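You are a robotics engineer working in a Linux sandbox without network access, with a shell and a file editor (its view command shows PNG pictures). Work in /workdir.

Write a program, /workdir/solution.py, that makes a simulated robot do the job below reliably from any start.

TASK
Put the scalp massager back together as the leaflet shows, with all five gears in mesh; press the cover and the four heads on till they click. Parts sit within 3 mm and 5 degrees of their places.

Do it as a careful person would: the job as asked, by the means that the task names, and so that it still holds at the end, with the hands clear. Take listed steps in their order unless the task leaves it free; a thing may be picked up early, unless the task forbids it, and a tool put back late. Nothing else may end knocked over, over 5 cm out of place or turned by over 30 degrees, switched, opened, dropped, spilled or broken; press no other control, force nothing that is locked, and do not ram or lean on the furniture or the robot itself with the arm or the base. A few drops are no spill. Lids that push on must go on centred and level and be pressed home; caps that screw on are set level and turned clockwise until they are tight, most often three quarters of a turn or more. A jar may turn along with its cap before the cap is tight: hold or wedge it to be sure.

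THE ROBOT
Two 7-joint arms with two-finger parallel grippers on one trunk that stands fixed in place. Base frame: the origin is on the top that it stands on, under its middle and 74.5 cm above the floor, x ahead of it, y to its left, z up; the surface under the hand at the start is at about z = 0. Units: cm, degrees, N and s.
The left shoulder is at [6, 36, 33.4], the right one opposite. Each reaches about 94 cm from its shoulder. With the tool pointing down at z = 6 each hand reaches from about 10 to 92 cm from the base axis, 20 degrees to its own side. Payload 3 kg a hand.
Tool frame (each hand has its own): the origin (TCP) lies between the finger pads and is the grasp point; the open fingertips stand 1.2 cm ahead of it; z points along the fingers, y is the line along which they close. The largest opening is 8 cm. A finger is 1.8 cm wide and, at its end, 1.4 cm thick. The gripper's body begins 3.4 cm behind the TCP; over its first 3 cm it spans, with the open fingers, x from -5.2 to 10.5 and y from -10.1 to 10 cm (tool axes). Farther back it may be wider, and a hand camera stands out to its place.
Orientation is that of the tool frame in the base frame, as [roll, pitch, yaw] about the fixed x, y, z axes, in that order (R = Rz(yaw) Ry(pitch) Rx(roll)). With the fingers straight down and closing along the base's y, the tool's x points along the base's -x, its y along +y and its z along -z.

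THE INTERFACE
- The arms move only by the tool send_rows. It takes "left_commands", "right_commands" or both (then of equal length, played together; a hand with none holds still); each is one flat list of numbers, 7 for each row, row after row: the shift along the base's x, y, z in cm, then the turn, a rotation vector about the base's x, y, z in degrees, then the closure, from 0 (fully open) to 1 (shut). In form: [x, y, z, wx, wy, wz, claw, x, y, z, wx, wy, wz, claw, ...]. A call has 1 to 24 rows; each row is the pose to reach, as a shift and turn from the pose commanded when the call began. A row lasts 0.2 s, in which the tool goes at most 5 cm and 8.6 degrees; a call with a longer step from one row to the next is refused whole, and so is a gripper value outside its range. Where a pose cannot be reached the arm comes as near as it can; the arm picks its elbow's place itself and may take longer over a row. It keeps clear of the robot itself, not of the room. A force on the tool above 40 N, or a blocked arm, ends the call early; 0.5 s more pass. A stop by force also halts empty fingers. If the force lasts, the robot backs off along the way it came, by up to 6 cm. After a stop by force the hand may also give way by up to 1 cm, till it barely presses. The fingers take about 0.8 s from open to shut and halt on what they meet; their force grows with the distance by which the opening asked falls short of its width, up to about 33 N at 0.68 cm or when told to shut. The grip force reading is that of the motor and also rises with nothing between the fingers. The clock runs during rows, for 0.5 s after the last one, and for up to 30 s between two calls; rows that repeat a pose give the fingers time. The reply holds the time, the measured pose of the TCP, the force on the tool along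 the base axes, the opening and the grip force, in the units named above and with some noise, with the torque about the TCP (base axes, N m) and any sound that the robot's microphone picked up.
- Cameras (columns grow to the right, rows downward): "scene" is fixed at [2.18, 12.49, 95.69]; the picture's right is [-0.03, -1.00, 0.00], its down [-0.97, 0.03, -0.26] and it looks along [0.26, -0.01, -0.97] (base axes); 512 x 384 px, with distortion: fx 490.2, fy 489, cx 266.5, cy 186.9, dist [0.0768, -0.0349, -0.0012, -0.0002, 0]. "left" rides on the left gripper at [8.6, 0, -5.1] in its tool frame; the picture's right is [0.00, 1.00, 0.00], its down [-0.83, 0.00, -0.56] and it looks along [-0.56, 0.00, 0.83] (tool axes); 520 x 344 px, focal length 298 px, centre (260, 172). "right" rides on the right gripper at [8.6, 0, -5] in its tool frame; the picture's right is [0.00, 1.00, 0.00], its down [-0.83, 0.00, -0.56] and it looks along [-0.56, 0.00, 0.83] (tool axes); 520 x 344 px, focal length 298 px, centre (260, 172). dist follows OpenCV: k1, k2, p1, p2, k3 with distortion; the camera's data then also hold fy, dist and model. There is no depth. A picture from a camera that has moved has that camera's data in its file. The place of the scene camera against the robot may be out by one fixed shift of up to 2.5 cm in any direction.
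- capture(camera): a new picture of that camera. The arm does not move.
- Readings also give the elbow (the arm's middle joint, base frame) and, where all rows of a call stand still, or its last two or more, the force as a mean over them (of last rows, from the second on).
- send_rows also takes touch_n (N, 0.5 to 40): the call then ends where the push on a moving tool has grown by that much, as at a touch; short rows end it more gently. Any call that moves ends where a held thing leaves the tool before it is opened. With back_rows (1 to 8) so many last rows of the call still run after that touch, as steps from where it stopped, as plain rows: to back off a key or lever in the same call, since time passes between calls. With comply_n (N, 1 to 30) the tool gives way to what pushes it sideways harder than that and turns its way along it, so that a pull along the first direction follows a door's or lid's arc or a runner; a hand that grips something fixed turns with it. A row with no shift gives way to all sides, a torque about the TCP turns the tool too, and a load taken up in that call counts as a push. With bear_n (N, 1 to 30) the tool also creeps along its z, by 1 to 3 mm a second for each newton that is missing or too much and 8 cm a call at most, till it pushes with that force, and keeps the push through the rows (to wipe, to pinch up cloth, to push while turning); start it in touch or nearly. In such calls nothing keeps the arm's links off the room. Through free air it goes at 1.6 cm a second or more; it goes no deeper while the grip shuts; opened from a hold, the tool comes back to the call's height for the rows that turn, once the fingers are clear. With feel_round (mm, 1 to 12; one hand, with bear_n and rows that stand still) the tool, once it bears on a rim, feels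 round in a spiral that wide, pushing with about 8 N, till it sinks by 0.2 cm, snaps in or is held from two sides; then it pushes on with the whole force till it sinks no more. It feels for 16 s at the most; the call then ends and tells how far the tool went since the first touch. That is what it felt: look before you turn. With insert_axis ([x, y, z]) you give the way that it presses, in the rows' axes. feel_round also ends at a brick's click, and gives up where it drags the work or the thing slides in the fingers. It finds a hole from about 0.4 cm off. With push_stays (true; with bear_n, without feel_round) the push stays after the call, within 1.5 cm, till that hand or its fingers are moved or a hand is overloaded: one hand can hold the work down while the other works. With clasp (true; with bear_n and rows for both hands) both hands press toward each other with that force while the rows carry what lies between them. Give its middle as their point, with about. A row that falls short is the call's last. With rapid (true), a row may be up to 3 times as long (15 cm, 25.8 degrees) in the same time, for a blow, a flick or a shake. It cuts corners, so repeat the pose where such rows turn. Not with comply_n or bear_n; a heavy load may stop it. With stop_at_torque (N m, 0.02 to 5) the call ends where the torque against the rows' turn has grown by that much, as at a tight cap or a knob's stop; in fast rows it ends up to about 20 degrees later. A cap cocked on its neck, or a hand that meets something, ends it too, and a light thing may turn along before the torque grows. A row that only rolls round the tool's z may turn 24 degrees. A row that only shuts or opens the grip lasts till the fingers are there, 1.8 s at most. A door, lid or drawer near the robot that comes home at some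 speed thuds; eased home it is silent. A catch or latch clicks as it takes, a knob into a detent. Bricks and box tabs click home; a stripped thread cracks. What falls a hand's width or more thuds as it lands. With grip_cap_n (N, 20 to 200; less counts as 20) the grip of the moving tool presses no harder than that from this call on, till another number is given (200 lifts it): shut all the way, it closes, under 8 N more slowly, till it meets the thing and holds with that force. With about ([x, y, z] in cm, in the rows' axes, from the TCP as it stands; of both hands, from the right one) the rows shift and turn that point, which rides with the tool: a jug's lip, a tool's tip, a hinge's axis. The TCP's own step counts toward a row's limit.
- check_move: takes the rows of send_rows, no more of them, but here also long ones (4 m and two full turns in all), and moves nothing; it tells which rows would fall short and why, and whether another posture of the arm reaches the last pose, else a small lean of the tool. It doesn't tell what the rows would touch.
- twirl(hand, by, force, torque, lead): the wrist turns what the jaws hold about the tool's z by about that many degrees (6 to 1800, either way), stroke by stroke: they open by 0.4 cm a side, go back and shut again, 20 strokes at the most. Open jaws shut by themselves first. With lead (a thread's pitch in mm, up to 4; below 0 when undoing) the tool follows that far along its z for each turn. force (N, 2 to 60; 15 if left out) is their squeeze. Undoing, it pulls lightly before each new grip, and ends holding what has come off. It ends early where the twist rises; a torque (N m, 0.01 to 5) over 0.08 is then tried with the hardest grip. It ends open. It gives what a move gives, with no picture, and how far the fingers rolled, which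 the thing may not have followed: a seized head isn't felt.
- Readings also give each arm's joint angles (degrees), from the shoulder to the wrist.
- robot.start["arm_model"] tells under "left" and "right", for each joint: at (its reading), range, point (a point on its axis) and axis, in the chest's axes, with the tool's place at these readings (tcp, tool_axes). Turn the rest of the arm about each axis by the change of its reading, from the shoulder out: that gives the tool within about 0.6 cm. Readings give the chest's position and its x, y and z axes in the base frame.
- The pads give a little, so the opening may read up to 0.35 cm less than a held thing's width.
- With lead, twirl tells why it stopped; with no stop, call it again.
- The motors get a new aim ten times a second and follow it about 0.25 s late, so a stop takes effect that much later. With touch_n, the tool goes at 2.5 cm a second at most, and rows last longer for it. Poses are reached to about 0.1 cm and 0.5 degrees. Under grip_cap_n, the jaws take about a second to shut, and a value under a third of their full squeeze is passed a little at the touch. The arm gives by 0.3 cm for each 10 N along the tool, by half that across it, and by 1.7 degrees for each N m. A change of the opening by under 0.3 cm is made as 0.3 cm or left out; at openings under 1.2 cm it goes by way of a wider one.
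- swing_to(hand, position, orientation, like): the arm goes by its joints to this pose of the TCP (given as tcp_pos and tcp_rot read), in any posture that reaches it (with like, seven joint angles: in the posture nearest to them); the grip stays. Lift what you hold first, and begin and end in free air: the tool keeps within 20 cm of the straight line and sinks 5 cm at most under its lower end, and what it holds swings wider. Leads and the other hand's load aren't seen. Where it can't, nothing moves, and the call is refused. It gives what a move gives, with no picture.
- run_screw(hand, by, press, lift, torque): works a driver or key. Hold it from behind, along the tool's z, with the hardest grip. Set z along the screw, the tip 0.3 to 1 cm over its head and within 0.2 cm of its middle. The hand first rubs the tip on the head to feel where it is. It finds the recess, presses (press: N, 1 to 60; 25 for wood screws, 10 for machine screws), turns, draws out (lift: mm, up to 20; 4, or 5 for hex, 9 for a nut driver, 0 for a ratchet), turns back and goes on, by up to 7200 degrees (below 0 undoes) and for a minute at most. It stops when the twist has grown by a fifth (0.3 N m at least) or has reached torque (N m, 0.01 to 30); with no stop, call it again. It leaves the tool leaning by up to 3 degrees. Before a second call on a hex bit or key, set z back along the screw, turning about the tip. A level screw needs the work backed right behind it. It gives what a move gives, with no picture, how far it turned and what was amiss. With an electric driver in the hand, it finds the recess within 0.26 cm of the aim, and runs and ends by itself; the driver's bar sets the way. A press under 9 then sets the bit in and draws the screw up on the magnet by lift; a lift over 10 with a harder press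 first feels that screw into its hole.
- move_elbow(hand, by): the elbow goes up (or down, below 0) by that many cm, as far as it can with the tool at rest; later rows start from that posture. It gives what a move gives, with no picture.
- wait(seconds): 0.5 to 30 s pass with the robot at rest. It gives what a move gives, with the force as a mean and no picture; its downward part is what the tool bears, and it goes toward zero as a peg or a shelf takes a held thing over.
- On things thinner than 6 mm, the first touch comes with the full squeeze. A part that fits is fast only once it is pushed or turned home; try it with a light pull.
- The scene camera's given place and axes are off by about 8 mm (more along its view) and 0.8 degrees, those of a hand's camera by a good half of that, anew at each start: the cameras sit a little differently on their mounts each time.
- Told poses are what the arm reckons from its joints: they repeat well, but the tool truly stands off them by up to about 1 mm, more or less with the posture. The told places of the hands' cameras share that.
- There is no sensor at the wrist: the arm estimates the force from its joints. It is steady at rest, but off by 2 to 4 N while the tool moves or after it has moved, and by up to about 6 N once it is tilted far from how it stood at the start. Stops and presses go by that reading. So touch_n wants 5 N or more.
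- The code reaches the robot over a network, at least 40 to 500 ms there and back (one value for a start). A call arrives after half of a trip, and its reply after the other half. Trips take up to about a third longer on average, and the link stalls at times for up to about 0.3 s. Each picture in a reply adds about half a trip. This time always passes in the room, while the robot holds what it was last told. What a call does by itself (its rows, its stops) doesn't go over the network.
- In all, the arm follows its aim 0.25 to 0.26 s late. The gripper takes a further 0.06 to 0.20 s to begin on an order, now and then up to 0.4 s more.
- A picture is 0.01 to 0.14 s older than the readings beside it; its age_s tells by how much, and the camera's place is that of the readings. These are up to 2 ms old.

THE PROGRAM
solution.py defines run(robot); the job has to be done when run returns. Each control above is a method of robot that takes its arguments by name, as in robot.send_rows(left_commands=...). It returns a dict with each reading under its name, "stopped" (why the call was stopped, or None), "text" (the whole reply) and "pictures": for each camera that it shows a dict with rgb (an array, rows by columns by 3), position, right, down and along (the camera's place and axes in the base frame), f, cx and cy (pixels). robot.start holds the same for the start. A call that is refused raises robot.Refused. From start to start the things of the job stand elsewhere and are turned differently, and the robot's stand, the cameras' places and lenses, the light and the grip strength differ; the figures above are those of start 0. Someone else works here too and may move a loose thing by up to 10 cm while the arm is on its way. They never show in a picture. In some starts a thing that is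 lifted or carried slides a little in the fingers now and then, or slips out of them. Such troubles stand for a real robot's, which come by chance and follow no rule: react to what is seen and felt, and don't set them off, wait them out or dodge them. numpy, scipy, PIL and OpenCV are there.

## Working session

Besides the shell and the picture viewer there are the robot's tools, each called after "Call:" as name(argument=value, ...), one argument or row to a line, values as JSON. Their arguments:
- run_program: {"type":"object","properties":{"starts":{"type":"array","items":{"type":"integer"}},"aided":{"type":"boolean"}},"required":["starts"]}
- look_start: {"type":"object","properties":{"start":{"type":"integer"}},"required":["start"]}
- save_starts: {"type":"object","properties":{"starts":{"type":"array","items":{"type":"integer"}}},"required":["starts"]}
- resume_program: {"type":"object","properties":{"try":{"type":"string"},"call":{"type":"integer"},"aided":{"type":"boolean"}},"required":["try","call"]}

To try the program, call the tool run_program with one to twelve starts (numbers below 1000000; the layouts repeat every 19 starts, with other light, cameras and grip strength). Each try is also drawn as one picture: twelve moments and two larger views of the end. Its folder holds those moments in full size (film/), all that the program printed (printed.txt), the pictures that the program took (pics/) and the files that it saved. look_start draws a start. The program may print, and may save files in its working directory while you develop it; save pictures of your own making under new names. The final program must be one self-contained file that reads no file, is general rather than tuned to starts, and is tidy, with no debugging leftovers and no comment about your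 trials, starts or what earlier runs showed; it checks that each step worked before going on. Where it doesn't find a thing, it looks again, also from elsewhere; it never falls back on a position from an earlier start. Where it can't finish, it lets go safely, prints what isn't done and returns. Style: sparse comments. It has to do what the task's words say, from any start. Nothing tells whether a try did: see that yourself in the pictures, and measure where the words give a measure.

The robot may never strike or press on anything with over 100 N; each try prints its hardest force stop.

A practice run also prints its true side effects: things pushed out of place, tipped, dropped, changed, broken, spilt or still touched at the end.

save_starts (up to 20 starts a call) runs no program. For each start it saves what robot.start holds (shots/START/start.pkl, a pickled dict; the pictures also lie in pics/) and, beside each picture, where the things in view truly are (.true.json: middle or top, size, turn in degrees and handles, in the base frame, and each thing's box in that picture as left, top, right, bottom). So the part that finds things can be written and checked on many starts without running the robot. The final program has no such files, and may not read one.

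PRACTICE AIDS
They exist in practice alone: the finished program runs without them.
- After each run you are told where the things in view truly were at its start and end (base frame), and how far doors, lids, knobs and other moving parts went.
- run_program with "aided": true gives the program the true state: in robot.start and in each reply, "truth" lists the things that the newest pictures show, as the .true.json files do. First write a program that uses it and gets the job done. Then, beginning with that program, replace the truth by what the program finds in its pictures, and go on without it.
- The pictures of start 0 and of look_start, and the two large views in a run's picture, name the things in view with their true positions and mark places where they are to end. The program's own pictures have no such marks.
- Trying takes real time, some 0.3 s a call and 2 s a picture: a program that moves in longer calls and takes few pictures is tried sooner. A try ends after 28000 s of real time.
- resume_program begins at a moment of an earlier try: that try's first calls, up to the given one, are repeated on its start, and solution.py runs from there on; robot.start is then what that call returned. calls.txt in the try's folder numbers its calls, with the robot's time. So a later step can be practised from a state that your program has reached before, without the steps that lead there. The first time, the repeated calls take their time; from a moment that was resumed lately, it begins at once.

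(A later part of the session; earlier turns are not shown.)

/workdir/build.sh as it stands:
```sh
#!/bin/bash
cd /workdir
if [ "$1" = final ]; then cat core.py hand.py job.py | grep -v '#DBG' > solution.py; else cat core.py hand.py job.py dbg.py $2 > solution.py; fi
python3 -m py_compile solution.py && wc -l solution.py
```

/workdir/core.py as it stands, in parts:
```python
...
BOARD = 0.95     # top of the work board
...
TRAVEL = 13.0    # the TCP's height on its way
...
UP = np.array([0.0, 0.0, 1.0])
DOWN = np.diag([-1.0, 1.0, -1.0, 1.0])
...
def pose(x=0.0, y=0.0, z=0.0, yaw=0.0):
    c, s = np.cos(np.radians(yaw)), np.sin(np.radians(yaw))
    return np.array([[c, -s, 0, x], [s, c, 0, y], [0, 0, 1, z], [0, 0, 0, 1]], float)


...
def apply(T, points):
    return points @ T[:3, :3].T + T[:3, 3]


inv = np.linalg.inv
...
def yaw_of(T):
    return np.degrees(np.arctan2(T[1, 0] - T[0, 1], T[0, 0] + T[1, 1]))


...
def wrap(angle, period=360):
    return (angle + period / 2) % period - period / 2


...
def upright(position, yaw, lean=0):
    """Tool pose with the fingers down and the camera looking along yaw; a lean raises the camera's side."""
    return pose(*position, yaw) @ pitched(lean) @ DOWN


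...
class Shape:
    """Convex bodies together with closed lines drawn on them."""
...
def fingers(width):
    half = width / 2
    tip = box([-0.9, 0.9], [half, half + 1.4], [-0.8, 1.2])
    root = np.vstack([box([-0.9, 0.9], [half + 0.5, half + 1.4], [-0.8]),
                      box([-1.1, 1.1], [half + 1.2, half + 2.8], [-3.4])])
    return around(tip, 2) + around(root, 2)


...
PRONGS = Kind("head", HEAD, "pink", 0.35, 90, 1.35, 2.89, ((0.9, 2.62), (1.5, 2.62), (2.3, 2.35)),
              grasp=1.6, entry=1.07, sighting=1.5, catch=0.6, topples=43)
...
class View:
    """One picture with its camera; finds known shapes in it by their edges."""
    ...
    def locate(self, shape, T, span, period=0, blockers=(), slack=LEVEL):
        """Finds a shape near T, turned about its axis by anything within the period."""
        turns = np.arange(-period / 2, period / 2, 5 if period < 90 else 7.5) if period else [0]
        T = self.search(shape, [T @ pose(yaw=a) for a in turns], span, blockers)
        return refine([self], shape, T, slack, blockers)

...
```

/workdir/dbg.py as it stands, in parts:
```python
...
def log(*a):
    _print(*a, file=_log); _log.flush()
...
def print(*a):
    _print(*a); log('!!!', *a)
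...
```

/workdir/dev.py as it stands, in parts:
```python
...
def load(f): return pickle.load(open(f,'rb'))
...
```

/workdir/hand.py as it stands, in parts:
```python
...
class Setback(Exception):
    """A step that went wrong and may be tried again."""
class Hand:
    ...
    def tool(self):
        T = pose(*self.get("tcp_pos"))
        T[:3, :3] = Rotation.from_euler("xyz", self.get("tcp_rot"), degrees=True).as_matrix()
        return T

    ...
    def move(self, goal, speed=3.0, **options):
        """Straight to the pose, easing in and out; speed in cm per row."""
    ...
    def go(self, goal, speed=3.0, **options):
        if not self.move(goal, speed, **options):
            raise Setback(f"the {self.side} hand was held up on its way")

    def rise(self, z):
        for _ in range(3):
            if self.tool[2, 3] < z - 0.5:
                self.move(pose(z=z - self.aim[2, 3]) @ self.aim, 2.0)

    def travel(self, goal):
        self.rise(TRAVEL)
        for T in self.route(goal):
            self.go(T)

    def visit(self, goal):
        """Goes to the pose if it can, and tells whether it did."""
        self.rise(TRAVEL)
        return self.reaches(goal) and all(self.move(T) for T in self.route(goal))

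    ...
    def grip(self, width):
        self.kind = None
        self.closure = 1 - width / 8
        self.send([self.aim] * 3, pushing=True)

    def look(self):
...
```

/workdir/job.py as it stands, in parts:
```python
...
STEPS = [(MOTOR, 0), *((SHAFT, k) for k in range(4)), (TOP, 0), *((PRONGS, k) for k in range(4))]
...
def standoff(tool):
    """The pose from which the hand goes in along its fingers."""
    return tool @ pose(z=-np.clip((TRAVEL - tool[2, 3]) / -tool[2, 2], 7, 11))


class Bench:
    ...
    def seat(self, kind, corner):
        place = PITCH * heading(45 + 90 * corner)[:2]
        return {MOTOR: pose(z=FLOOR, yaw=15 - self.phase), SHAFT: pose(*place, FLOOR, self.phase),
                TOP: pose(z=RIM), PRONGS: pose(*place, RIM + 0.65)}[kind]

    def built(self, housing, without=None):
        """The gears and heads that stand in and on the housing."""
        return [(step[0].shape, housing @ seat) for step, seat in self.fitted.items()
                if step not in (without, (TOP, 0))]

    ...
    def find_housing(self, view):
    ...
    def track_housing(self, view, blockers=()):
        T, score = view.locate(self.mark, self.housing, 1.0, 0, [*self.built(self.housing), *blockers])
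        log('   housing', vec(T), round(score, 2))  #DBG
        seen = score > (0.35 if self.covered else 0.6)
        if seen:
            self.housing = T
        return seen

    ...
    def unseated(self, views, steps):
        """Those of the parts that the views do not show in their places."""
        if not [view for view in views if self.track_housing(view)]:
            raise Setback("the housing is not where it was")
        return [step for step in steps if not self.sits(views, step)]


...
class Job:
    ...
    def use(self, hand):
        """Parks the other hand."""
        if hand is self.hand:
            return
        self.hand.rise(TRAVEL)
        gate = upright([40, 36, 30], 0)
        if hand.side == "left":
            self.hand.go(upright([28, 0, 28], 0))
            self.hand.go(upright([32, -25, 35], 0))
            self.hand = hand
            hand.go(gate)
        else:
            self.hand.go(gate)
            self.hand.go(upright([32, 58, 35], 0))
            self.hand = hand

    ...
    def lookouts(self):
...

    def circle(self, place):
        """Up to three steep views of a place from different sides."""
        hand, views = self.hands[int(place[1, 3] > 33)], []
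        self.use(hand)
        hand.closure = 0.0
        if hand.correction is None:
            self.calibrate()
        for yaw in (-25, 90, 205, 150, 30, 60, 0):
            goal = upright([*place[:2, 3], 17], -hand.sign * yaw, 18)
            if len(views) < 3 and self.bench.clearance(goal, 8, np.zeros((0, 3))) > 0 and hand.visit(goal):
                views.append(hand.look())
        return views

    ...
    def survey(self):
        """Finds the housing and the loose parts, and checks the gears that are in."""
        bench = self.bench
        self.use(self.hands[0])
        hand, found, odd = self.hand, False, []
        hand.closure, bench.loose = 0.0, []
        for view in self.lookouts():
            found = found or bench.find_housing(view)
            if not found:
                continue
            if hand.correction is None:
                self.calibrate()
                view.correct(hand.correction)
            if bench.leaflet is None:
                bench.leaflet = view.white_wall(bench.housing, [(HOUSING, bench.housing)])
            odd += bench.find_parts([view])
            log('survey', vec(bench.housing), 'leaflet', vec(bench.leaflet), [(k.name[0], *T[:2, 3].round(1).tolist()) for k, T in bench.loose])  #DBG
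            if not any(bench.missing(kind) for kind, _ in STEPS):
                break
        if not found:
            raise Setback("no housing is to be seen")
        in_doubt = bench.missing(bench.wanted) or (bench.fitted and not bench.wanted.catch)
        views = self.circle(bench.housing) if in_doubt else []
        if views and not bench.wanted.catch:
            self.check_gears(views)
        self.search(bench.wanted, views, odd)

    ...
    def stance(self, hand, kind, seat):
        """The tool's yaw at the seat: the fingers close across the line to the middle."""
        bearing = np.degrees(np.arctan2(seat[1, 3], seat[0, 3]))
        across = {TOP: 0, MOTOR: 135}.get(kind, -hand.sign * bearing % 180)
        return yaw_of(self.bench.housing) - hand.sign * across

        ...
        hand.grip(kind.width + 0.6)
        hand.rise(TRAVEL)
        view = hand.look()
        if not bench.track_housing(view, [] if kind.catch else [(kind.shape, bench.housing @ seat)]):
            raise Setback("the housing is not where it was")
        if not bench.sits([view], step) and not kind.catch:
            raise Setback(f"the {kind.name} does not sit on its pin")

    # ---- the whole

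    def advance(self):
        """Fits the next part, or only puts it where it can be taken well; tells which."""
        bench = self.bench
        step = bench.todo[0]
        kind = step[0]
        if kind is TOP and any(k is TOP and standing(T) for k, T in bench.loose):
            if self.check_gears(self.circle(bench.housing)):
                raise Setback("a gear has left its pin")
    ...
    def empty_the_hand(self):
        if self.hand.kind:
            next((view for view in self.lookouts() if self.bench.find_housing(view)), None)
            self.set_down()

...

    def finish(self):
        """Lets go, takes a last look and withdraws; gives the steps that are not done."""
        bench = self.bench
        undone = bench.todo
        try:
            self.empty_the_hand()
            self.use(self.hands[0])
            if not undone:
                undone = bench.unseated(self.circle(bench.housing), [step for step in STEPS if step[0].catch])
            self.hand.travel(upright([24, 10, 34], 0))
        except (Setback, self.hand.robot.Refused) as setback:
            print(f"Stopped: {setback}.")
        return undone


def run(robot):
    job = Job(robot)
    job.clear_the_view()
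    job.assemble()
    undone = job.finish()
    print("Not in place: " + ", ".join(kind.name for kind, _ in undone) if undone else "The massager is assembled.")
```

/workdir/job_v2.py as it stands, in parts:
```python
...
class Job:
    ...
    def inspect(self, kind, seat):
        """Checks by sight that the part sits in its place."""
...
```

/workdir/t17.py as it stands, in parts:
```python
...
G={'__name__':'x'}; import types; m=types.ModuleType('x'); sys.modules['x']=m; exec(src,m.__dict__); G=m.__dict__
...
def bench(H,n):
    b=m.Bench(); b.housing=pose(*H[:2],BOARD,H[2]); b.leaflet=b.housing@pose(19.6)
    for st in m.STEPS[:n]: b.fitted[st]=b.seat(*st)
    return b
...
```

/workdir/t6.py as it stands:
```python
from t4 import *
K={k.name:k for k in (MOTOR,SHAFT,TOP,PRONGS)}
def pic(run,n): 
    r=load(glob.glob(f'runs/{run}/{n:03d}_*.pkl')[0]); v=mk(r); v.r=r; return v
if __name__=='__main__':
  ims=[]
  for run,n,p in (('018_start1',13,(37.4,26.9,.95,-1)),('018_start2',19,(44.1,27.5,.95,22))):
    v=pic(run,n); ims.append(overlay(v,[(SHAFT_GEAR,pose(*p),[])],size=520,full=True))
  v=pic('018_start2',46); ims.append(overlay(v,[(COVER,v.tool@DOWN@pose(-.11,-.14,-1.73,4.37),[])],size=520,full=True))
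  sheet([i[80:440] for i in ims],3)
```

Call:
run_program(
  starts=[100,101,102,103,104,105,106,107,108,109],
)

```text
start 100: the program ran to its end; ended at 621 s after 348 calls; force stops 0; side effects: none; picture: runs/034_start100/film.png
truly, at the start (base frame, cm): scalp massager middle [34.7, 14.4, 3.6], turned -91.0 degrees; motor gear middle [28.8, 26.0, 1.7], turned -84.0 degrees; shaft gear middle [36.8, 26.9, 2.7], turned -91.0 degrees; shaft gear middle [37.0, 34.4, 2.7], turned -80.0 degrees; shaft gear middle [44.3, 26.8, 2.7], turned -69.0 degrees; shaft gear middle [44.5, 34.3, 2.7], turned -58.0 degrees; gear cover middle [44.9, -1.7, 1.8], turned -87.0 degrees; massage head middle [27.5, 2.0, 2.3], turned -91.0 degrees; massage head middle [27.4, -5.0, 2.3], turned -71.0 degrees; massage head middle [34.5, 1.9, 2.3], turned -51.0 degrees; massage head middle [34.4, -5.1, 2.3], turned -31.0 degrees; leaflet middle [63.5, 14.0, 14.2], turned -91.0 degrees; work board middle [47.2, 14.2, 0.5], turned -91.0 degrees
truly, at the end (base frame, cm): scalp massager middle [34.9, 14.5, 3.6], turned -89.0 degrees; shaft gear middle [37.2, 12.3, 6.3], turned -36.0 degrees; gear cover middle [34.9, 14.5, 7.2], turned -90.0 degrees; massage head middle [32.6, 16.8, 8.4], turned 0.0 degrees; massage head middle [37.2, 12.3, 8.4], turned -90.0 degrees; massage head middle [37.2, 16.9, 8.4], turned -90.0 degrees; massage head middle [32.7, 12.2, 8.4], turned 0.0 degrees; work board middle [47.2, 14.2, 0.5], turned -91.0 degrees
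Trying again: the shaft gear slipped out of the fingers.
Trying again: the head slipped out of the fingers.
The massager is assembled.

start 101: the program ran to its end; ended at 420 s after 279 calls; force stops 0; side effects: none; picture: runs/034_start101/film.png
truly, at the start (base frame, cm): scalp massager middle [32.2, 15.2, 3.6], turned -84.0 degrees; motor gear middle [25.0, 26.0, 1.7], turned -77.0 degrees; shaft gear middle [32.9, 27.8, 2.7], turned -84.0 degrees; shaft gear middle [32.1, 35.3, 2.7], turned -73.0 degrees; shaft gear middle [40.3, 28.6, 2.7], turned -62.0 degrees; shaft gear middle [39.6, 36.0, 2.7], turned -51.0 degrees; gear cover middle [44.2, 0.3, 1.8], turned -80.0 degrees; massage head middle [26.5, 2.0, 2.3], turned -84.0 degrees; massage head middle [27.2, -5.0, 2.3], turned -64.0 degrees; massage head middle [33.4, 2.7, 2.3], turned -44.0 degrees; massage head middle [34.1, -4.2, 2.3], turned -24.0 degrees; leaflet middle [60.9, 18.1, 14.2], turned -84.0 degrees; work board middle [44.6, 16.4, 0.5], turned -84.0 degrees
truly, at the end (base frame, cm): scalp massager middle [32.3, 15.4, 3.6], turned -85.0 degrees; gear cover middle [32.3, 15.4, 7.2], turned -85.0 degrees; massage head middle [29.8, 17.5, 8.4], turned 5.0 degrees; massage head middle [34.8, 13.4, 8.4], turned -85.0 degrees; massage head middle [34.4, 17.9, 8.4], turned -85.0 degrees; massage head middle [30.2, 12.9, 8.4], turned 5.0 degrees; work board middle [44.6, 16.4, 0.5], turned -84.0 degrees; leaflet middle [60.9, 18.1, 14.2], turned -84.0 degrees
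The massager is assembled.

start 102: the program ran to its end; ended at 482 s after 282 calls; force stops 0; side effects: none; picture: runs/034_start102/film.png
truly, at the start (base frame, cm): scalp massager middle [32.6, 15.0, 3.6], turned -88.0 degrees; motor gear middle [26.1, 26.3, 1.7], turned -81.0 degrees; shaft gear middle [34.1, 27.6, 2.7], turned -88.0 degrees; shaft gear middle [33.8, 35.1, 2.7], turned -77.0 degrees; shaft gear middle [41.6, 27.9, 2.7], turned -66.0 degrees; shaft gear middle [41.3, 35.4, 2.7], turned -55.0 degrees; gear cover middle [43.8, -0.5, 1.8], turned -84.0 degrees; massage head middle [26.1, 2.2, 2.3], turned -88.0 degrees; massage head middle [26.4, -4.7, 2.3], turned -68.0 degrees; massage head middle [33.1, 2.5, 2.3], turned -48.0 degrees; massage head middle [33.4, -4.5, 2.3], turned -28.0 degrees; leaflet middle [61.4, 16.2, 14.2], turned -88.0 degrees; work board middle [45.1, 15.6, 0.5], turned -88.0 degrees
truly, at the end (base frame, cm): scalp massager middle [32.8, 15.2, 3.6], turned -86.0 degrees; gear cover middle [32.8, 15.2, 7.2], turned -86.0 degrees; massage head middle [30.3, 17.4, 8.4], turned 3.0 degrees; massage head middle [35.2, 13.1, 8.4], turned -86.0 degrees; massage head middle [34.9, 17.7, 8.4], turned -86.0 degrees; massage head middle [30.7, 12.8, 8.4], turned 5.0 degrees; work board middle [45.1, 15.6, 0.5], turned -88.0 degrees; leaflet middle [61.4, 16.2, 14.2], turned -88.0 degrees
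The massager is assembled.

start 103: the program ran to its end; ended at 589 s after 342 calls; force stops 0; side effects: none; picture: runs/034_start103/film.png
truly, at the start (base frame, cm): scalp massager middle [34.3, 14.3, 3.6], turned -91.0 degrees; motor gear middle [28.4, 25.9, 1.7], turned -84.0 degrees; shaft gear middle [36.4, 26.8, 2.7], turned -91.0 degrees; shaft gear middle [36.5, 34.3, 2.7], turned -80.0 degrees; shaft gear middle [43.9, 26.7, 2.7], turned -69.0 degrees; shaft gear middle [44.0, 34.2, 2.7], turned -58.0 degrees; gear cover middle [44.5, -1.8, 1.8], turned -87.0 degrees; massage head middle [27.1, 1.9, 2.3], turned -91.0 degrees; massage head middle [27.0, -5.1, 2.3], turned -71.0 degrees; massage head middle [34.1, 1.8, 2.3], turned -51.0 degrees; massage head middle [34.0, -5.2, 2.3], turned -31.0 degrees; leaflet middle [63.1, 13.9, 14.2], turned -91.0 degrees; work board middle [46.8, 14.1, 0.5], turned -91.0 degrees
truly, at the end (base frame, cm): scalp massager middle [39.9, 12.5, 3.6], turned -91.0 degrees; motor gear middle [39.9, 12.5, 5.3], turned -47.0 degrees; shaft gear middle [42.2, 14.8, 6.3], turned -89.0 degrees; shaft gear middle [37.5, 10.3, 6.3], turned -87.0 degrees; shaft gear middle [37.6, 14.9, 6.3], turned -149.0 degrees; shaft gear middle [42.1, 10.2, 6.3], turned -58.0 degrees; gear cover middle [39.9, 12.5, 7.2], turned -92.0 degrees; massage head middle [37.6, 14.9, 8.4], turned -1.0 degrees; massage head middle [42.1, 10.2, 8.4], turned -91.0 degrees; massage head middle [42.2, 14.8, 8.4], turned -92.0 degrees; massage head middle [37.6, 10.3, 8.4], turned 0.0 degrees; work board middle [46.8, 14.2, 0.5], turned -91.0 degrees
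Trying again: the housing is not where it was.
The massager is assembled.

start 104: the program ran to its end; ended at 540 s after 281 calls; force stops 0; side effects: none; picture: runs/034_start104/film.png
truly, at the start (base frame, cm): scalp massager middle [31.4, 15.2, 3.6], turned -84.0 degrees; motor gear middle [24.3, 26.0, 1.7], turned -77.0 degrees; shaft gear middle [32.2, 27.8, 2.7], turned -84.0 degrees; shaft gear middle [31.4, 35.3, 2.7], turned -73.0 degrees; shaft gear middle [39.6, 28.6, 2.7], turned -62.0 degrees; shaft gear middle [38.9, 36.0, 2.7], turned -51.0 degrees; gear cover middle [43.4, 0.3, 1.8], turned -80.0 degrees; massage head middle [25.7, 2.1, 2.3], turned -84.0 degrees; massage head middle [26.4, -4.9, 2.3], turned -64.0 degrees; massage head middle [32.6, 2.8, 2.3], turned -44.0 degrees; massage head middle [33.3, -4.2, 2.3], turned -24.0 degrees; leaflet middle [60.1, 18.1, 14.2], turned -84.0 degrees; work board middle [43.8, 16.4, 0.5], turned -84.0 degrees
truly, at the end (base frame, cm): scalp massager middle [31.6, 15.5, 3.6], turned -83.0 degrees; gear cover middle [31.6, 15.5, 7.2], turned -84.0 degrees; massage head middle [29.0, 17.5, 8.4], turned 7.0 degrees; massage head middle [34.1, 13.5, 8.4], turned -83.0 degrees; massage head middle [33.6, 18.0, 8.4], turned -84.0 degrees; massage head middle [29.6, 12.9, 8.4], turned 6.0 degrees; work board middle [43.9, 16.5, 0.5], turned -84.0 degrees; leaflet middle [60.1, 18.1, 14.2], turned -84.0 degrees
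The massager is assembled.

start 105: the program ran to its end; ended at 449 s after 301 calls; force stops 0; side effects: none; picture: runs/034_start105/film.png
truly, at the start (base frame, cm): scalp massager middle [32.4, 14.5, 3.6], turned -87.0 degrees; motor gear middle [25.9, 25.7, 1.7], turned -80.0 degrees; shaft gear middle [33.8, 27.1, 2.7], turned -87.0 degrees; shaft gear middle [33.5, 34.6, 2.7], turned -76.0 degrees; shaft gear middle [41.3, 27.5, 2.7], turned -65.0 degrees; shaft gear middle [40.9, 34.9, 2.7], turned -54.0 degrees; gear cover middle [43.7, -1.0, 1.8], turned -83.0 degrees; massage head middle [26.1, 1.7, 2.3], turned -87.0 degrees; massage head middle [26.4, -5.3, 2.3], turned -67.0 degrees; massage head middle [33.1, 2.0, 2.3], turned -47.0 degrees; massage head middle [33.4, -5.0, 2.3], turned -27.0 degrees; leaflet middle [61.3, 15.9, 14.2], turned -87.0 degrees; work board middle [44.9, 15.1, 0.5], turned -87.0 degrees
truly, at the end (base frame, cm): scalp massager middle [32.6, 14.6, 3.6], turned -86.0 degrees; shaft gear middle [30.2, 16.8, 6.3], turned -26.0 degrees; shaft gear middle [35.1, 12.5, 6.3], turned -56.0 degrees; gear cover middle [32.6, 14.6, 7.2], turned -86.0 degrees; massage head middle [30.2, 16.8, 8.4], turned 4.0 degrees; massage head middle [35.1, 12.5, 8.4], turned -87.0 degrees; massage head middle [34.8, 17.1, 8.4], turned -88.0 degrees; massage head middle [30.5, 12.2, 8.4], turned 4.0 degrees; work board middle [44.9, 15.1, 0.5], turned -87.0 degrees; leaflet middle [61.3, 15.9, 14.2], turned -87.0 degrees
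Trying again: the motor gear is not where it was.
The massager is assembled.

start 106: the program ran to its end; ended at 435 s after 279 calls; force stops 0; side effects: none; picture: runs/034_start106/film.png
truly, at the start (base frame, cm): scalp massager middle [32.3, 14.4, 3.6], turned -85.0 degrees; motor gear middle [25.4, 25.3, 1.7], turned -78.0 degrees; shaft gear middle [33.2, 27.0, 2.7], turned -85.0 degrees; shaft gear middle [32.6, 34.5, 2.7], turned -74.0 degrees; shaft gear middle [40.7, 27.7, 2.7], turned -63.0 degrees; shaft gear middle [40.0, 35.2, 2.7], turned -52.0 degrees; gear cover middle [44.2, -0.6, 1.8], turned -81.0 degrees; massage head middle [26.5, 1.4, 2.3], turned -85.0 degrees; massage head middle [27.1, -5.6, 2.3], turned -65.0 degrees; massage head middle [33.4, 2.0, 2.3], turned -45.0 degrees; massage head middle [34.1, -5.0, 2.3], turned -25.0 degrees; leaflet middle [61.1, 17.0, 14.2], turned -85.0 degrees; work board middle [44.8, 15.5, 0.5], turned -85.0 degrees
truly, at the end (base frame, cm): scalp massager middle [32.5, 14.7, 3.6], turned -84.0 degrees; gear cover middle [32.5, 14.7, 7.2], turned -84.0 degrees; massage head middle [29.9, 16.8, 8.4], turned 5.0 degrees; massage head middle [35.0, 12.7, 8.4], turned -85.0 degrees; massage head middle [34.5, 17.3, 8.4], turned -84.0 degrees; massage head middle [30.4, 12.2, 8.4], turned 6.0 degrees; work board middle [44.8, 15.5, 0.5], turned -85.0 degrees; leaflet middle [61.1, 17.0, 14.2], turned -85.0 degrees
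The massager is assembled.

start 107: the program ran to its end; ended at 444 s after 306 calls; force stops 0; side effects: none; picture: runs/034_start107/film.png
truly, at the start (base frame, cm): scalp massager middle [35.8, 14.3, 3.6], turned -90.0 degrees; motor gear middle [29.8, 25.8, 1.7], turned -83.0 degrees; shaft gear middle [37.7, 26.8, 2.7], turned -90.0 degrees; shaft gear middle [37.7, 34.3, 2.7], turned -79.0 degrees; shaft gear middle [45.2, 26.8, 2.7], turned -68.0 degrees; shaft gear middle [45.2, 34.3, 2.7], turned -57.0 degrees; gear cover middle [46.3, -1.7, 1.8], turned -86.0 degrees; massage head middle [28.8, 1.8, 2.3], turned -90.0 degrees; massage head middle [28.9, -5.2, 2.3], turned -70.0 degrees; massage head middle [35.8, 1.8, 2.3], turned -50.0 degrees; massage head middle [35.9, -5.2, 2.3], turned -30.0 degrees; leaflet middle [64.7, 14.4, 14.2], turned -90.0 degrees; work board middle [48.3, 14.4, 0.5], turned -90.0 degrees
truly, at the end (base frame, cm): scalp massager middle [35.9, 14.5, 3.6], turned -90.0 degrees; motor gear middle [35.9, 14.5, 5.3], turned 106.0 degrees; shaft gear middle [38.2, 16.8, 6.3], turned -91.0 degrees; shaft gear middle [33.7, 12.2, 6.3], turned -92.0 degrees; shaft gear middle [33.6, 16.8, 6.3], turned -31.0 degrees; shaft gear middle [38.2, 12.2, 6.3], turned -62.0 degrees; gear cover middle [35.9, 14.5, 7.2], turned -89.0 degrees; massage head middle [33.6, 16.8, 8.4], turned 0.0 degrees; massage head middle [38.2, 12.2, 8.4], turned -89.0 degrees; massage head middle [38.2, 16.8, 8.4], turned -90.0 degrees; massage head middle [33.7, 12.2, 8.4], turned 4.0 degrees; work board middle [48.3, 14.4, 0.5], turned -90.0 degrees
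The massager is assembled.

start 108: the program ran to its end; ended at 472 s after 303 calls; force stops 0; side effects: none; picture: runs/034_start108/film.png
truly, at the start (base frame, cm): scalp massager middle [34.1, 14.9, 3.6], turned -88.0 degrees; motor gear middle [27.8, 26.2, 1.7], turned -81.0 degrees; shaft gear middle [35.7, 27.5, 2.7], turned -88.0 degrees; shaft gear middle [35.5, 35.0, 2.7], turned -77.0 degrees; shaft gear middle [43.2, 27.7, 2.7], turned -66.0 degrees; shaft gear middle [43.0, 35.2, 2.7], turned -55.0 degrees; gear cover middle [45.2, -0.7, 1.8], turned -84.0 degrees; massage head middle [27.6, 2.2, 2.3], turned -88.0 degrees; massage head middle [27.8, -4.8, 2.3], turned -68.0 degrees; massage head middle [34.6, 2.4, 2.3], turned -48.0 degrees; massage head middle [34.8, -4.6, 2.3], turned -28.0 degrees; leaflet middle [63.0, 15.9, 14.2], turned -88.0 degrees; work board middle [46.6, 15.3, 0.5], turned -88.0 degrees
truly, at the end (base frame, cm): scalp massager middle [34.3, 15.0, 3.6], turned -87.0 degrees; motor gear middle [34.3, 15.0, 5.3], turned 78.0 degrees; shaft gear middle [36.5, 17.4, 6.3], turned -87.0 degrees; shaft gear middle [32.2, 12.6, 6.3], turned -89.0 degrees; shaft gear middle [31.9, 17.2, 6.3], turned -28.0 degrees; shaft gear middle [36.8, 12.9, 6.3], turned -57.0 degrees; gear cover middle [34.3, 15.0, 7.2], turned -87.0 degrees; massage head middle [31.9, 17.2, 8.4], turned 3.0 degrees; massage head middle [36.8, 12.8, 8.4], turned -87.0 degrees; massage head middle [36.5, 17.4, 8.4], turned -87.0 degrees; massage head middle [32.2, 12.6, 8.4], turned 4.0 degrees; work board middle [46.6, 15.3, 0.5], turned -88.0 degrees
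The massager is assembled.

start 109: the program ran to its end; ended at 544 s after 310 calls; force stops 0; side effects: none; picture: runs/034_start109/film.png
truly, at the start (base frame, cm): scalp massager middle [35.0, 14.7, 3.6], turned -89.0 degrees; motor gear middle [28.8, 26.1, 1.7], turned -82.0 degrees; shaft gear middle [36.8, 27.2, 2.7], turned -89.0 degrees; shaft gear middle [36.7, 34.7, 2.7], turned -78.0 degrees; shaft gear middle [44.3, 27.3, 2.7], turned -67.0 degrees; shaft gear middle [44.2, 34.8, 2.7], turned -56.0 degrees; gear cover middle [45.7, -1.2, 1.8], turned -85.0 degrees; massage head middle [28.1, 2.1, 2.3], turned -89.0 degrees; massage head middle [28.2, -4.9, 2.3], turned -69.0 degrees; massage head middle [35.1, 2.2, 2.3], turned -49.0 degrees; massage head middle [35.2, -4.8, 2.3], turned -29.0 degrees; leaflet middle [63.8, 15.0, 14.2], turned -89.0 degrees; work board middle [47.5, 14.8, 0.5], turned -89.0 degrees
truly, at the end (base frame, cm): scalp massager middle [34.9, 14.9, 3.6], turned -89.0 degrees; motor gear middle [35.0, 14.9, 5.3], turned 46.0 degrees; shaft gear middle [37.2, 17.3, 6.3], turned -88.0 degrees; shaft gear middle [32.7, 12.6, 6.3], turned -88.0 degrees; shaft gear middle [32.6, 17.2, 6.3], turned -28.0 degrees; shaft gear middle [37.3, 12.7, 6.3], turned -61.0 degrees; gear cover middle [34.9, 14.9, 7.2], turned -89.0 degrees; massage head middle [32.6, 17.2, 8.4], turned 1.0 degrees; massage head middle [37.3, 12.7, 8.4], turned -90.0 degrees; massage head middle [37.2, 17.3, 8.4], turned -89.0 degrees; massage head middle [32.7, 12.6, 8.4], turned 1.0 degrees; work board middle [47.5, 14.8, 0.5], turned -89.0 degrees
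The massager is assembled.
```

View /workdir/runs/034_start100/film.png

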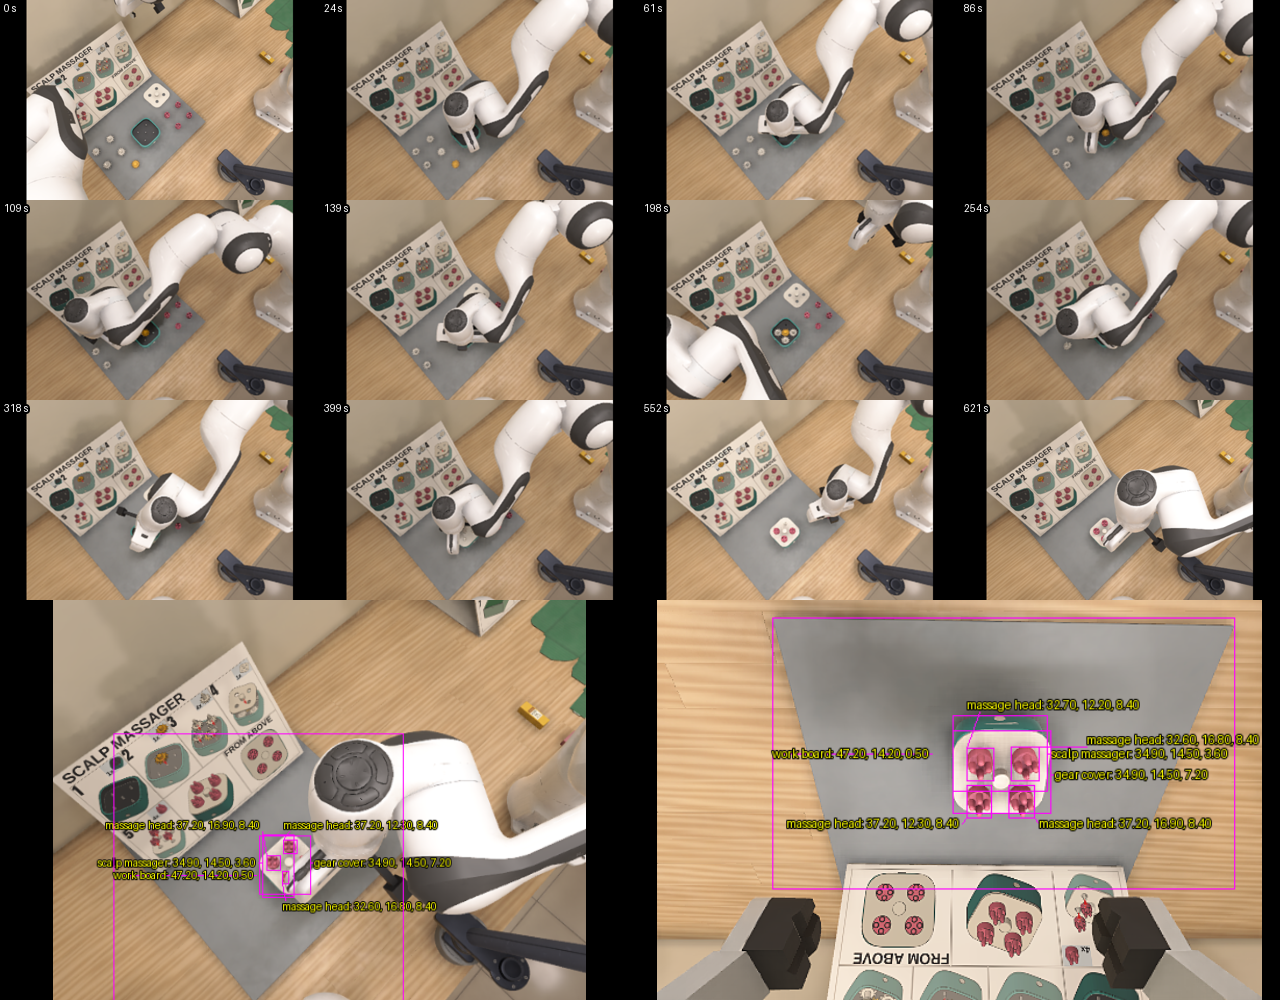

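```bash
cd /workdir; cp solution.py final_v27.py; ls runs/034_start107/pics | wc -l; ls runs/034_start107/pics | tail -n 24 | tr '\n' ' '; tail -n 100 runs/034_start107/calls.txt | awk '{printf "%s:%s ", $1, substr($4,1,4)}'
```

```text
170
294_right.json 294_right.png 306_right.json 306_right.png 309_right.json 309_right.png 311_right.json 311_right.png 315_right.json 315_right.png 318_right.json 318_right.png 320_right.json 320_right.png 323_right.json 323_right.png 335_right.json 335_right.png 338_right.json 338_right.png 341_right.json 341_right.png 344_right.json 344_right.png 207:send 208:send 209:send 210:send 211:capt 212:chec 213:send 214:capt 215:send 216:capt 217:send 218:send 219:capt 220:send 221:send 222:capt 223:send 224:capt 225:send 226:capt 227:send 228:send 229:send 230:send 231:capt 232:send 233:send 234:send 235:send 236:send 237:send 238:send 239:send 240:send 241:capt 242:chec 243:send 244:capt 245:send 246:capt 247:send 248:send 249:capt 250:send 251:send 252:capt 253:send 254:capt 255:send 256:send 257:capt 258:send 259:send 260:send 261:send 262:send 263:send 264:send 265:send 266:send 267:send 268:capt 269:chec 270:send 271:capt 272:send 273:capt 274:send 275:send 276:capt 277:send 278:send 279:capt 280:send 281:capt 282:send 283:send 284:capt 285:send 286:send 287:send 288:send 289:send 290:send 291:send 292:send 293:send 294:send 295:capt 296:chec 297:send 298:capt 299:chec 300:send 301:capt 302:chec 303:send 304:capt 305:send 306:send 
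```

```bash
cd /workdir && ./build.sh
```

```text
1429 solution.py
```

Call:
run_program(
  starts=[107],
)

```text
start 107: the program ran to its end; ended at 460 s after 312 calls; force stops 0; side effects: none; picture: runs/035_start107/film.png
truly, at the start (base frame, cm): scalp massager middle [35.8, 14.3, 3.6], turned -90.0 degrees; motor gear middle [29.8, 25.8, 1.7], turned -83.0 degrees; shaft gear middle [37.7, 26.8, 2.7], turned -90.0 degrees; shaft gear middle [37.7, 34.3, 2.7], turned -79.0 degrees; shaft gear middle [45.2, 26.8, 2.7], turned -68.0 degrees; shaft gear middle [45.2, 34.3, 2.7], turned -57.0 degrees; gear cover middle [46.3, -1.7, 1.8], turned -86.0 degrees; massage head middle [28.8, 1.8, 2.3], turned -90.0 degrees; massage head middle [28.9, -5.2, 2.3], turned -70.0 degrees; massage head middle [35.8, 1.8, 2.3], turned -50.0 degrees; massage head middle [35.9, -5.2, 2.3], turned -30.0 degrees; leaflet middle [64.7, 14.4, 14.2], turned -90.0 degrees; work board middle [48.3, 14.4, 0.5], turned -90.0 degrees
truly, at the end (base frame, cm): scalp massager middle [35.9, 14.7, 3.6], turned -89.0 degrees; motor gear middle [36.0, 14.7, 5.3], turned 76.0 degrees; shaft gear middle [38.2, 17.0, 6.3], turned -91.0 degrees; shaft gear middle [33.7, 12.3, 6.3], turned -90.0 degrees; shaft gear middle [33.6, 17.0, 6.3], turned -30.0 degrees; shaft gear middle [38.3, 12.5, 6.3], turned -60.0 degrees; gear cover middle [35.9, 14.7, 7.2], turned -89.0 degrees; massage head middle [33.6, 16.9, 8.4], turned 1.0 degrees; massage head middle [38.3, 12.5, 8.4], turned -89.0 degrees; massage head middle [38.2, 17.1, 8.4], turned -89.0 degrees; massage head middle [33.7, 12.3, 8.4], turned 2.0 degrees; work board middle [48.3, 14.4, 0.5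], turned -90.0 degrees
The massager is assembled.
```

```bash
cd /workdir && tail -n 95 runs/035_start107/log.txt | grep -v "found\|^  \[\|grasp" | cut -c1-140
```

```text
   held [  0.03  -0.08  -1.6   -0.    -0.   -44.62] 0.57 w 2.53
   held [  0.01  -0.08  -1.6   -0.    -0.   -32.9 ] 0.63 w 2.51
   housing [35.95 14.5   0.95  0.    0.    1.26] 0.75
   hover 4.9 off [-0.02 -0.19 -0.07  0.19 -0.35 12.1 ] gap 0.47
   held [  0.01  -0.08  -1.6   -0.    -0.   -32.85] 0.62 w 2.51
   housing [35.95 14.59  0.95  0.    0.    0.98] 0.7
   hover 4.9 off [-0.07 -0.08 -0.03  0.22 -0.31  0.15] gap 0.47
   held [  0.01  -0.08  -1.6   -0.    -0.   -32.83] 0.55 w 2.51
   housing [35.97 14.51  0.95  0.    0.    1.06] 0.72
   hover 1.5 off [-0.07 -0.03 -0.11  0.07 -0.26 -0.38] gap 0.47
   down 0.99
   down 0.57
   held [  0.01  -0.08  -1.6   -0.    -0.   -32.88] 0.53 w 2.51
   square [-0.01 -0.03  0.59 -0.15 -0.23 89.55]
   > right 345.8 at [33.64 16.84  8.56] for [33.58 16.69  8.14] w 2.51 ['heard: snap']
   press [ 0.5 -0.5  7.7] True [33.64 16.84  8.56]
   housing [35.98 14.58  0.95  0.    0.    0.67] 0.75
   inspect [-0.02 -0.01  0.04  0.12 -1.16  0.22] 0.7 head 1
head right [ 35.86  -5.22   0.95  -0.    -0.   -31.14] True
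   held [ -0.    -0.08  -1.62  -0.    -0.   -44.58] 0.43 w 2.52
   held [ -0.    -0.08  -1.62  -0.    -0.   -44.28] 0.69 w 2.52
   housing [35.99 14.6   0.95  0.    0.    1.79] 0.84
   hover 4.9 off [-0.16  0.   -0.04 -0.1   0.08 -0.65] gap 0.75
   held [ -0.    -0.08  -1.62  -0.    -0.   -44.1 ] 0.63 w 2.52
   housing [35.86 14.56  0.95  0.   -0.    1.49] 0.7
   hover 1.5 off [ 0.12  0.05 -0.02 -0.17  0.14  0.8 ] gap 0.75
   down 0.87
   down 0.58
   held [ -0.01  -0.09  -1.62  -0.    -0.   -44.49] 0.64 w 2.52
   square [ 0.02  0.01  0.54 -0.11 -0.02 -0.11]
   > right 389.2 at [33.65 12.32  8.59] for [33.61 12.25  8.28] w 2.52 ['heard: snap']
   press [ 2.7 -1.   8. ] True [33.65 12.32  8.59]
   housing [35.98 14.64  0.95  0.   -0.    1.49] 0.85
   inspect [-0.09 -0.04  0.07 -0.16  0.39  0.8 ] 0.69 head 2
head right [28.86 -5.23  0.95 -0.   -0.   19.8 ] True
   held [   0.12   -0.09   -1.62    0.      0.   -135.83] 0.48 w 2.52
   held [   0.13   -0.08   -1.62    0.     -0.   -134.53] 0.66 w 2.52
   housing [35.92 14.65  0.95  0.   -0.    0.65] 0.9
   hover 4.9 off [ 0.01 -0.1  -0.01 -0.17  0.11  2.04] gap 0.75
   held [   0.13   -0.08   -1.62    0.     -0.   -134.71] 0.61 w 2.52
   housing [36.07 14.61  0.95  0.   -0.    0.75] 0.73
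   hover 1.5 off [-0.27 -0.11 -0.07 -0.26  0.22 -0.15] gap 0.75
   held [   0.13   -0.08   -1.62    0.     -0.   -134.65] 0.63 w 2.52
   housing [35.92 14.63  0.95  0.   -0.    0.89] 0.8
   hover 1.5 off [ 0.17 -0.06  0.06 -0.26  0.25 -0.26] gap 0.75
   down 0.66
   held [   0.18   -0.09   -1.62   -0.     -0.   -136.38] 0.58 w 2.52
   square [-0.01  0.08  0.66 -0.25  0.24 -2.  ]
   > right 429.4 at [38.39 12.39  8.56] for [38.34 12.34  8.23] w 2.52 ['heard: snap']
   press [ 0.5 -0.2  8.3] True [38.39 12.39  8.56]
   housing [35.91 14.64  0.95  0.   -0.    1.05] 0.87
   inspect [ 0.07 -0.04  0.08 -1.76 -1.48  0.04] 0.69 head 3
   housing [35.93 14.63  0.95  0.   -0.    1.23] 0.88
   housing [35.96 14.62  0.95  0.   -0.    0.71] 0.91
   housing [35.96 14.63  0.95  0.   -0.    0.88] 0.87
   inspect [-0.01 -0.01  0.07  0.09 -0.19  0.02] 0.89 cover 0
   inspect [-0.    0.   -0.   -0.46 -0.49  0.52] 0.67 head 0
   inspect [-0.01 -0.01 -0.01  0.35 -0.7  -0.2 ] 0.62 head 1
   inspect [-0.02 -0.04 -0.02 -0.11  0.18  1.19] 0.61 head 2
   inspect [ 0.05 -0.    0.01 -1.38 -1.52  0.07] 0.59 head 3
!!! The massager is assembled.
```

```bash
cd /workdir && ls runs/034_start107/pics/*.png | tail -n 32 | xargs -n1 basename | tr '\n' ' '; python3 -c "
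import json;print(json.load(open('runs/034_start107/pics/294_right.json')))"; cat t17.py | head -20
```

```text
217_right.png 220_right.png 224_right.png 226_right.png 228_right.png 234_right.png 244_right.png 248_right.png 250_right.png 253_right.png 256_right.png 259_right.png 261_right.png 266_right.png 277_right.png 280_right.png 282_right.png 286_right.png 289_right.png 291_right.png 294_right.png 306_right.png 309_right.png 311_right.png 315_right.png 318_right.png 320_right.png 323_right.png 335_right.png 338_right.png 341_right.png 344_right.png {'position': [27.67, 5.73, 14.2], 'right': [-0.731, 0.6824, -0.0045], 'down': [0.5606, 0.6042, 0.5663], 'along': [0.3891, 0.4115, -0.8242], 'f': 297.7, 'cx': 260.0, 'cy': 172.0, 'age_s': 0.035}
from t6 import *
import core,importlib
src=open('core.py').read()+open('hand.py').read()+open('job.py').read()
G={'__name__':'x'}; import types; m=types.ModuleType('x'); sys.modules['x']=m; exec(src,m.__dict__); G=m.__dict__
G['vec']=lambda T: vec(T).round(1); G['log']=print; G['log_stray']=lambda *a:0
def view(run,n):
    r=load(glob.glob(f'runs/{run}/{n:03d}_*.pkl')[0]); T=r['told']
    v=m.View(dict(rgb=r['rgb'],position=T[:3,3],right=T[:3,0],down=T[:3,1],along=T[:3,2],f=F,cx=260,cy=172),r['C']); v.tool=r['tool']; v.blockers=[(m.Shape(m.fingers(r["w"])),v.tool)]; return v
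def bench(H,n):
    b=m.Bench(); b.housing=pose(*H[:2],BOARD,H[2]); b.leaflet=b.housing@pose(19.6)
    for st in m.STEPS[:n]: b.fitted[st]=b.seat(*st)
    return b
if __name__=='__main__':
  ims=[]
  for run,ns,H,n,kind in (('024_start4',(52,53,54),(30.63,15.09,7.2),5,m.TOP),('024_start7',(85,86,87),(32.7,15.1,5),6,m.PRONGS)):
    views=[view(run,n_) for n_ in ns]; b=bench(H,n); t=time.time()
    b.find_stray(views,kind,b.housing[:3,3]); print(time.time()-t)
    ims+=[overlay(v,[(k.shape,T,b.known(T)) for k,T in b.loose],size=400,full=True) [60:340] for v in views]
  sheet(ims,3)
```

```bash
cd /workdir && export OMP_NUM_THREADS=1 OPENBLAS_NUM_THREADS=1 && cat > t24.py <<'E'
from t17 import *
import json
from PIL import Image
G['log']=lambda *a:0
r=load(glob.glob('runs/035_start107/06*_hover.pkl')[0]); mount=np.linalg.inv(r['tool'])@r['told']
def pv(n,w):
    p=json.load(open(f'runs/034_start107/pics/{n}_right.json')); p['rgb']=np.array(Image.open(f'runs/034_start107/pics/{n}_right.png').convert('RGB'))
    v=m.View(p,r['C']); v.tool=v.told@np.linalg.inv(mount); v.blockers=[(m.Shape(m.fingers(w)),v.tool)]; return v
b=bench((35.9,14.5,0),8)
for n in (286,289,291,294,306):
    v=pv(n,2.52 if n<300 else 3.2)
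    if n<300: T,s=v.locate(m.HEAD,v.tool@m.DOWN@pose(0,-.08,-1.6,45),.4,90)
    else: T,s=v.locate(m.HEAD,b.housing@b.seat(m.PRONGS,2),.4,90)
    ok=n>286 and b.track_housing(v,[(m.HEAD,T)])
    print(n,vec(T).round(2),round(m.wrap(m.yaw_of(T),90),2),round(s,2),'tool',round(m.yaw_of(v.tool@m.DOWN),2),'housing',vec(b.housing).round(2))
E
python3 t24.py
```

```text
286 [35.93 -5.34  0.93 -0.24 -0.15 57.3 ] -32.7 0.47 tool 13.77 housing [35.9  14.5   0.95  0.    0.    0.  ]
289 [33.54 12.06 11.67 -0.37 -0.05 89.04] -0.96 0.66 tool 45.74 housing [35.92 14.41  0.95  0.    0.    0.97]
291 [33.64 12.05  8.28 -0.21 -0.28 90.69] 0.69 0.6 tool 47.46 housing [35.8  14.42  0.95  0.   -0.    0.37]
294 [33.65 12.1   7.51 -0.23 -0.25 90.63] 0.63 0.6 tool 46.97 housing [35.92 14.42  0.95  0.    0.    0.54]
306 [33.67 12.14  6.88  0.    0.    3.93] 3.93 0.66 tool 46.92 housing [35.94 14.43  0.95  0.    0.    1.01]
```

```bash
cd /workdir && python3 - <<'E'
s=open('job.py').read()
def rep(a,b):
    global s
    assert s.count(a)==1,a
    s=s.replace(a,b)
rep('''    def built(self, housing, without=None):''','''    def askew(self, step):
        return yaw_of(inv(self.seat(*step)) @ self.fitted[step])

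    def built(self, housing, without=None):''')
rep('''        hand.closure, bench.loose = 0.0, []
''','''        hand.rise(TRAVEL)
        hand.closure, bench.loose = 0.0, []
''')
rep('''    def circle(self, place):''','''    def regain_housing(self):
        any(self.bench.find_housing(view) for view in self.lookouts())

    def circle(self, place):''')
rep('''            next((view for view in self.lookouts() if self.bench.find_housing(view)), None)
''','''            self.regain_housing()
''')
rep('''    # ---- the whole
''','''    def straighten(self, step):
        """Turns a clicked head back to its place; the gears' play allows for that."""
        hand, bench = self.hand, self.bench
        kind, seat, turn = step[0], bench.seat(*step), bench.askew(step)
        tool = upright(apply(bench.housing @ seat, kind.grasp * UP), self.stance(hand, kind, seat) + turn / 2)
        hand.closure = 1 - (kind.width + 0.7) / 8
        hand.travel(standoff(tool))
        view = hand.look()
        before = bench.housing
        if not bench.track_housing(view):
            raise Setback("the housing is not where it was")
        hand.go(pose(*(hand.aim - view.tool)[:3, 3]) @ bench.housing @ inv(before) @ tool, 0.5, touch_n=8)
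        hand.grip(0)
        log('   straighten', step[1], round(turn, 1), hand.width, hand.force)  #DBG
        hand.move(hand.aim @ pose(yaw=turn), pushing=True)
        hand.grip(kind.width + 0.6)
        hand.rise(TRAVEL)
        bench.fitted[step] = seat

    # ---- the whole
''')
i=s.index('    def finish(self):'); j=s.index('def run(robot):')
s=s[:i]+'''    def inspect(self):
        """Turns back heads that stand askew; gives the clicked parts that are not seen in place."""
        bench = self.bench
        out = clicked = [step for step in STEPS if step[0].catch]
        for tries_left in (3, 2, 1, 0):
            try:
                out = bench.unseated(self.circle(bench.housing), clicked)
                askew = [step for step in clicked if step[0] is PRONGS and abs(bench.askew(step)) > 2.5]
                if not askew or not tries_left:
                    break
                for step in askew:
                    self.straighten(step)
            except Setback as setback:
                print(f"Trying again: {setback}.")
                self.regain_housing()
        return out

    def withdraw(self):
        """Lowers what is still held till it touches, lets go and stands clear."""
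        hand = self.hand
        if hand.kind:
            hand.kind = None
            hand.move(pose(z=BOARD - hand.aim[2, 3]) @ hand.aim, 0.5, touch_n=6)
            hand.grip(hand.width + 1)
        hand.visit(upright([24, 10, 34], 0))

    def finish(self):
        """Gives the steps that are not done."""
        undone = self.bench.todo
        try:
            self.empty_the_hand()
            undone = undone or self.inspect()
        except (Setback, self.hand.robot.Refused) as setback:
            print(f"Stopped: {setback}.")
        self.withdraw()
        return undone


'''+s[j:]
open('job.py','w').write(s)
E
cat > x.py <<'E'
_press = Job.press
_r = np.random.default_rng(3)
def press(self):
    _press(self)
    h = self.hand
    if h.kind is PRONGS and _r.random() < .7:
        a = _r.choice([-1, 1]) * _r.uniform(3, 7)
        log('!!! TWIST', round(a, 1))
        h.move(h.aim @ pose(yaw=a), pushing=True)
Job.press = press
E
./build.sh dev x.py
```

```text
1488 solution.py
```

Call:
run_program(
  starts=[110,111],
)

```text
start 110: the program ran to its end; ended at 496 s after 318 calls; force stops 0; side effects: none; picture: runs/036_start110/film.png
truly, at the start (base frame, cm): scalp massager middle [31.8, 14.8, 3.6], turned -90.0 degrees; motor gear middle [25.8, 26.3, 1.7], turned -83.0 degrees; shaft gear middle [33.8, 27.3, 2.7], turned -90.0 degrees; shaft gear middle [33.7, 34.8, 2.7], turned -79.0 degrees; shaft gear middle [41.3, 27.3, 2.7], turned -68.0 degrees; shaft gear middle [41.2, 34.8, 2.7], turned -57.0 degrees; gear cover middle [42.4, -1.2, 1.8], turned -86.0 degrees; massage head middle [24.9, 2.2, 2.3], turned -90.0 degrees; massage head middle [24.9, -4.8, 2.3], turned -70.0 degrees; massage head middle [31.9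, 2.3, 2.3], turned -50.0 degrees; massage head middle [31.9, -4.7, 2.3], turned -30.0 degrees; leaflet middle [60.7, 14.9, 14.2], turned -90.0 degrees; work board middle [44.3, 14.8, 0.5], turned -90.0 degrees
truly, at the end (base frame, cm): scalp massager middle [31.9, 15.0, 3.6], turned -90.0 degrees; shaft gear middle [29.6, 17.3, 6.3], turned -30.0 degrees; gear cover middle [31.9, 15.0, 7.2], turned -90.0 degrees; massage head middle [29.6, 17.3, 8.4], turned 0.0 degrees; massage head middle [34.2, 12.8, 8.4], turned -90.0 degrees; massage head middle [34.2, 17.3, 8.4], turned -90.0 degrees; massage head middle [29.6, 12.7, 8.4], turned 0.0 degrees; work board middle [44.3, 14.8, 0.5], turned -90.0 degrees; leaflet middle [60.7, 14.9, 14.2], turned -90.0 degrees
Trying again: the motor gear is not where it was.
The massager is assembled.

start 111: the program ran to its end; ended at 621 s after 311 calls; force stops 0; side effects: none; picture: runs/036_start111/film.png
truly, at the start (base frame, cm): scalp massager middle [32.4, 14.4, 3.6], turned -88.0 degrees; motor gear middle [26.0, 25.7, 1.7], turned -81.0 degrees; shaft gear middle [34.0, 27.0, 2.7], turned -88.0 degrees; shaft gear middle [33.8, 34.5, 2.7], turned -77.0 degrees; shaft gear middle [41.5, 27.2, 2.7], turned -66.0 degrees; shaft gear middle [41.3, 34.7, 2.7], turned -55.0 degrees; gear cover middle [43.4, -1.2, 1.8], turned -84.0 degrees; massage head middle [25.8, 1.7, 2.3], turned -88.0 degrees; massage head middle [26.0, -5.3, 2.3], turned -68.0 degrees; massage head middle [32.7, 1.9, 2.3], turned -48.0 degrees; massage head middle [33.0, -5.1, 2.3], turned -28.0 degrees; leaflet middle [61.2, 15.3, 14.2], turned -88.0 degrees; work board middle [44.9, 14.8, 0.5], turned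 -88.0 degrees
truly, at the end (base frame, cm): scalp massager middle [32.5, 14.6, 3.6], turned -88.0 degrees; gear cover middle [32.5, 14.6, 7.2], turned -88.0 degrees; massage head middle [30.1, 16.9, 8.4], turned 3.0 degrees; massage head middle [34.8, 12.4, 8.4], turned -89.0 degrees; massage head middle [34.7, 17.0, 8.4], turned -88.0 degrees; massage head middle [30.2, 12.3, 8.4], turned 2.0 degrees; work board middle [44.9, 14.8, 0.5], turned -88.0 degrees; leaflet middle [61.2, 15.3, 14.2], turned -88.0 degrees
The massager is assembled.
```

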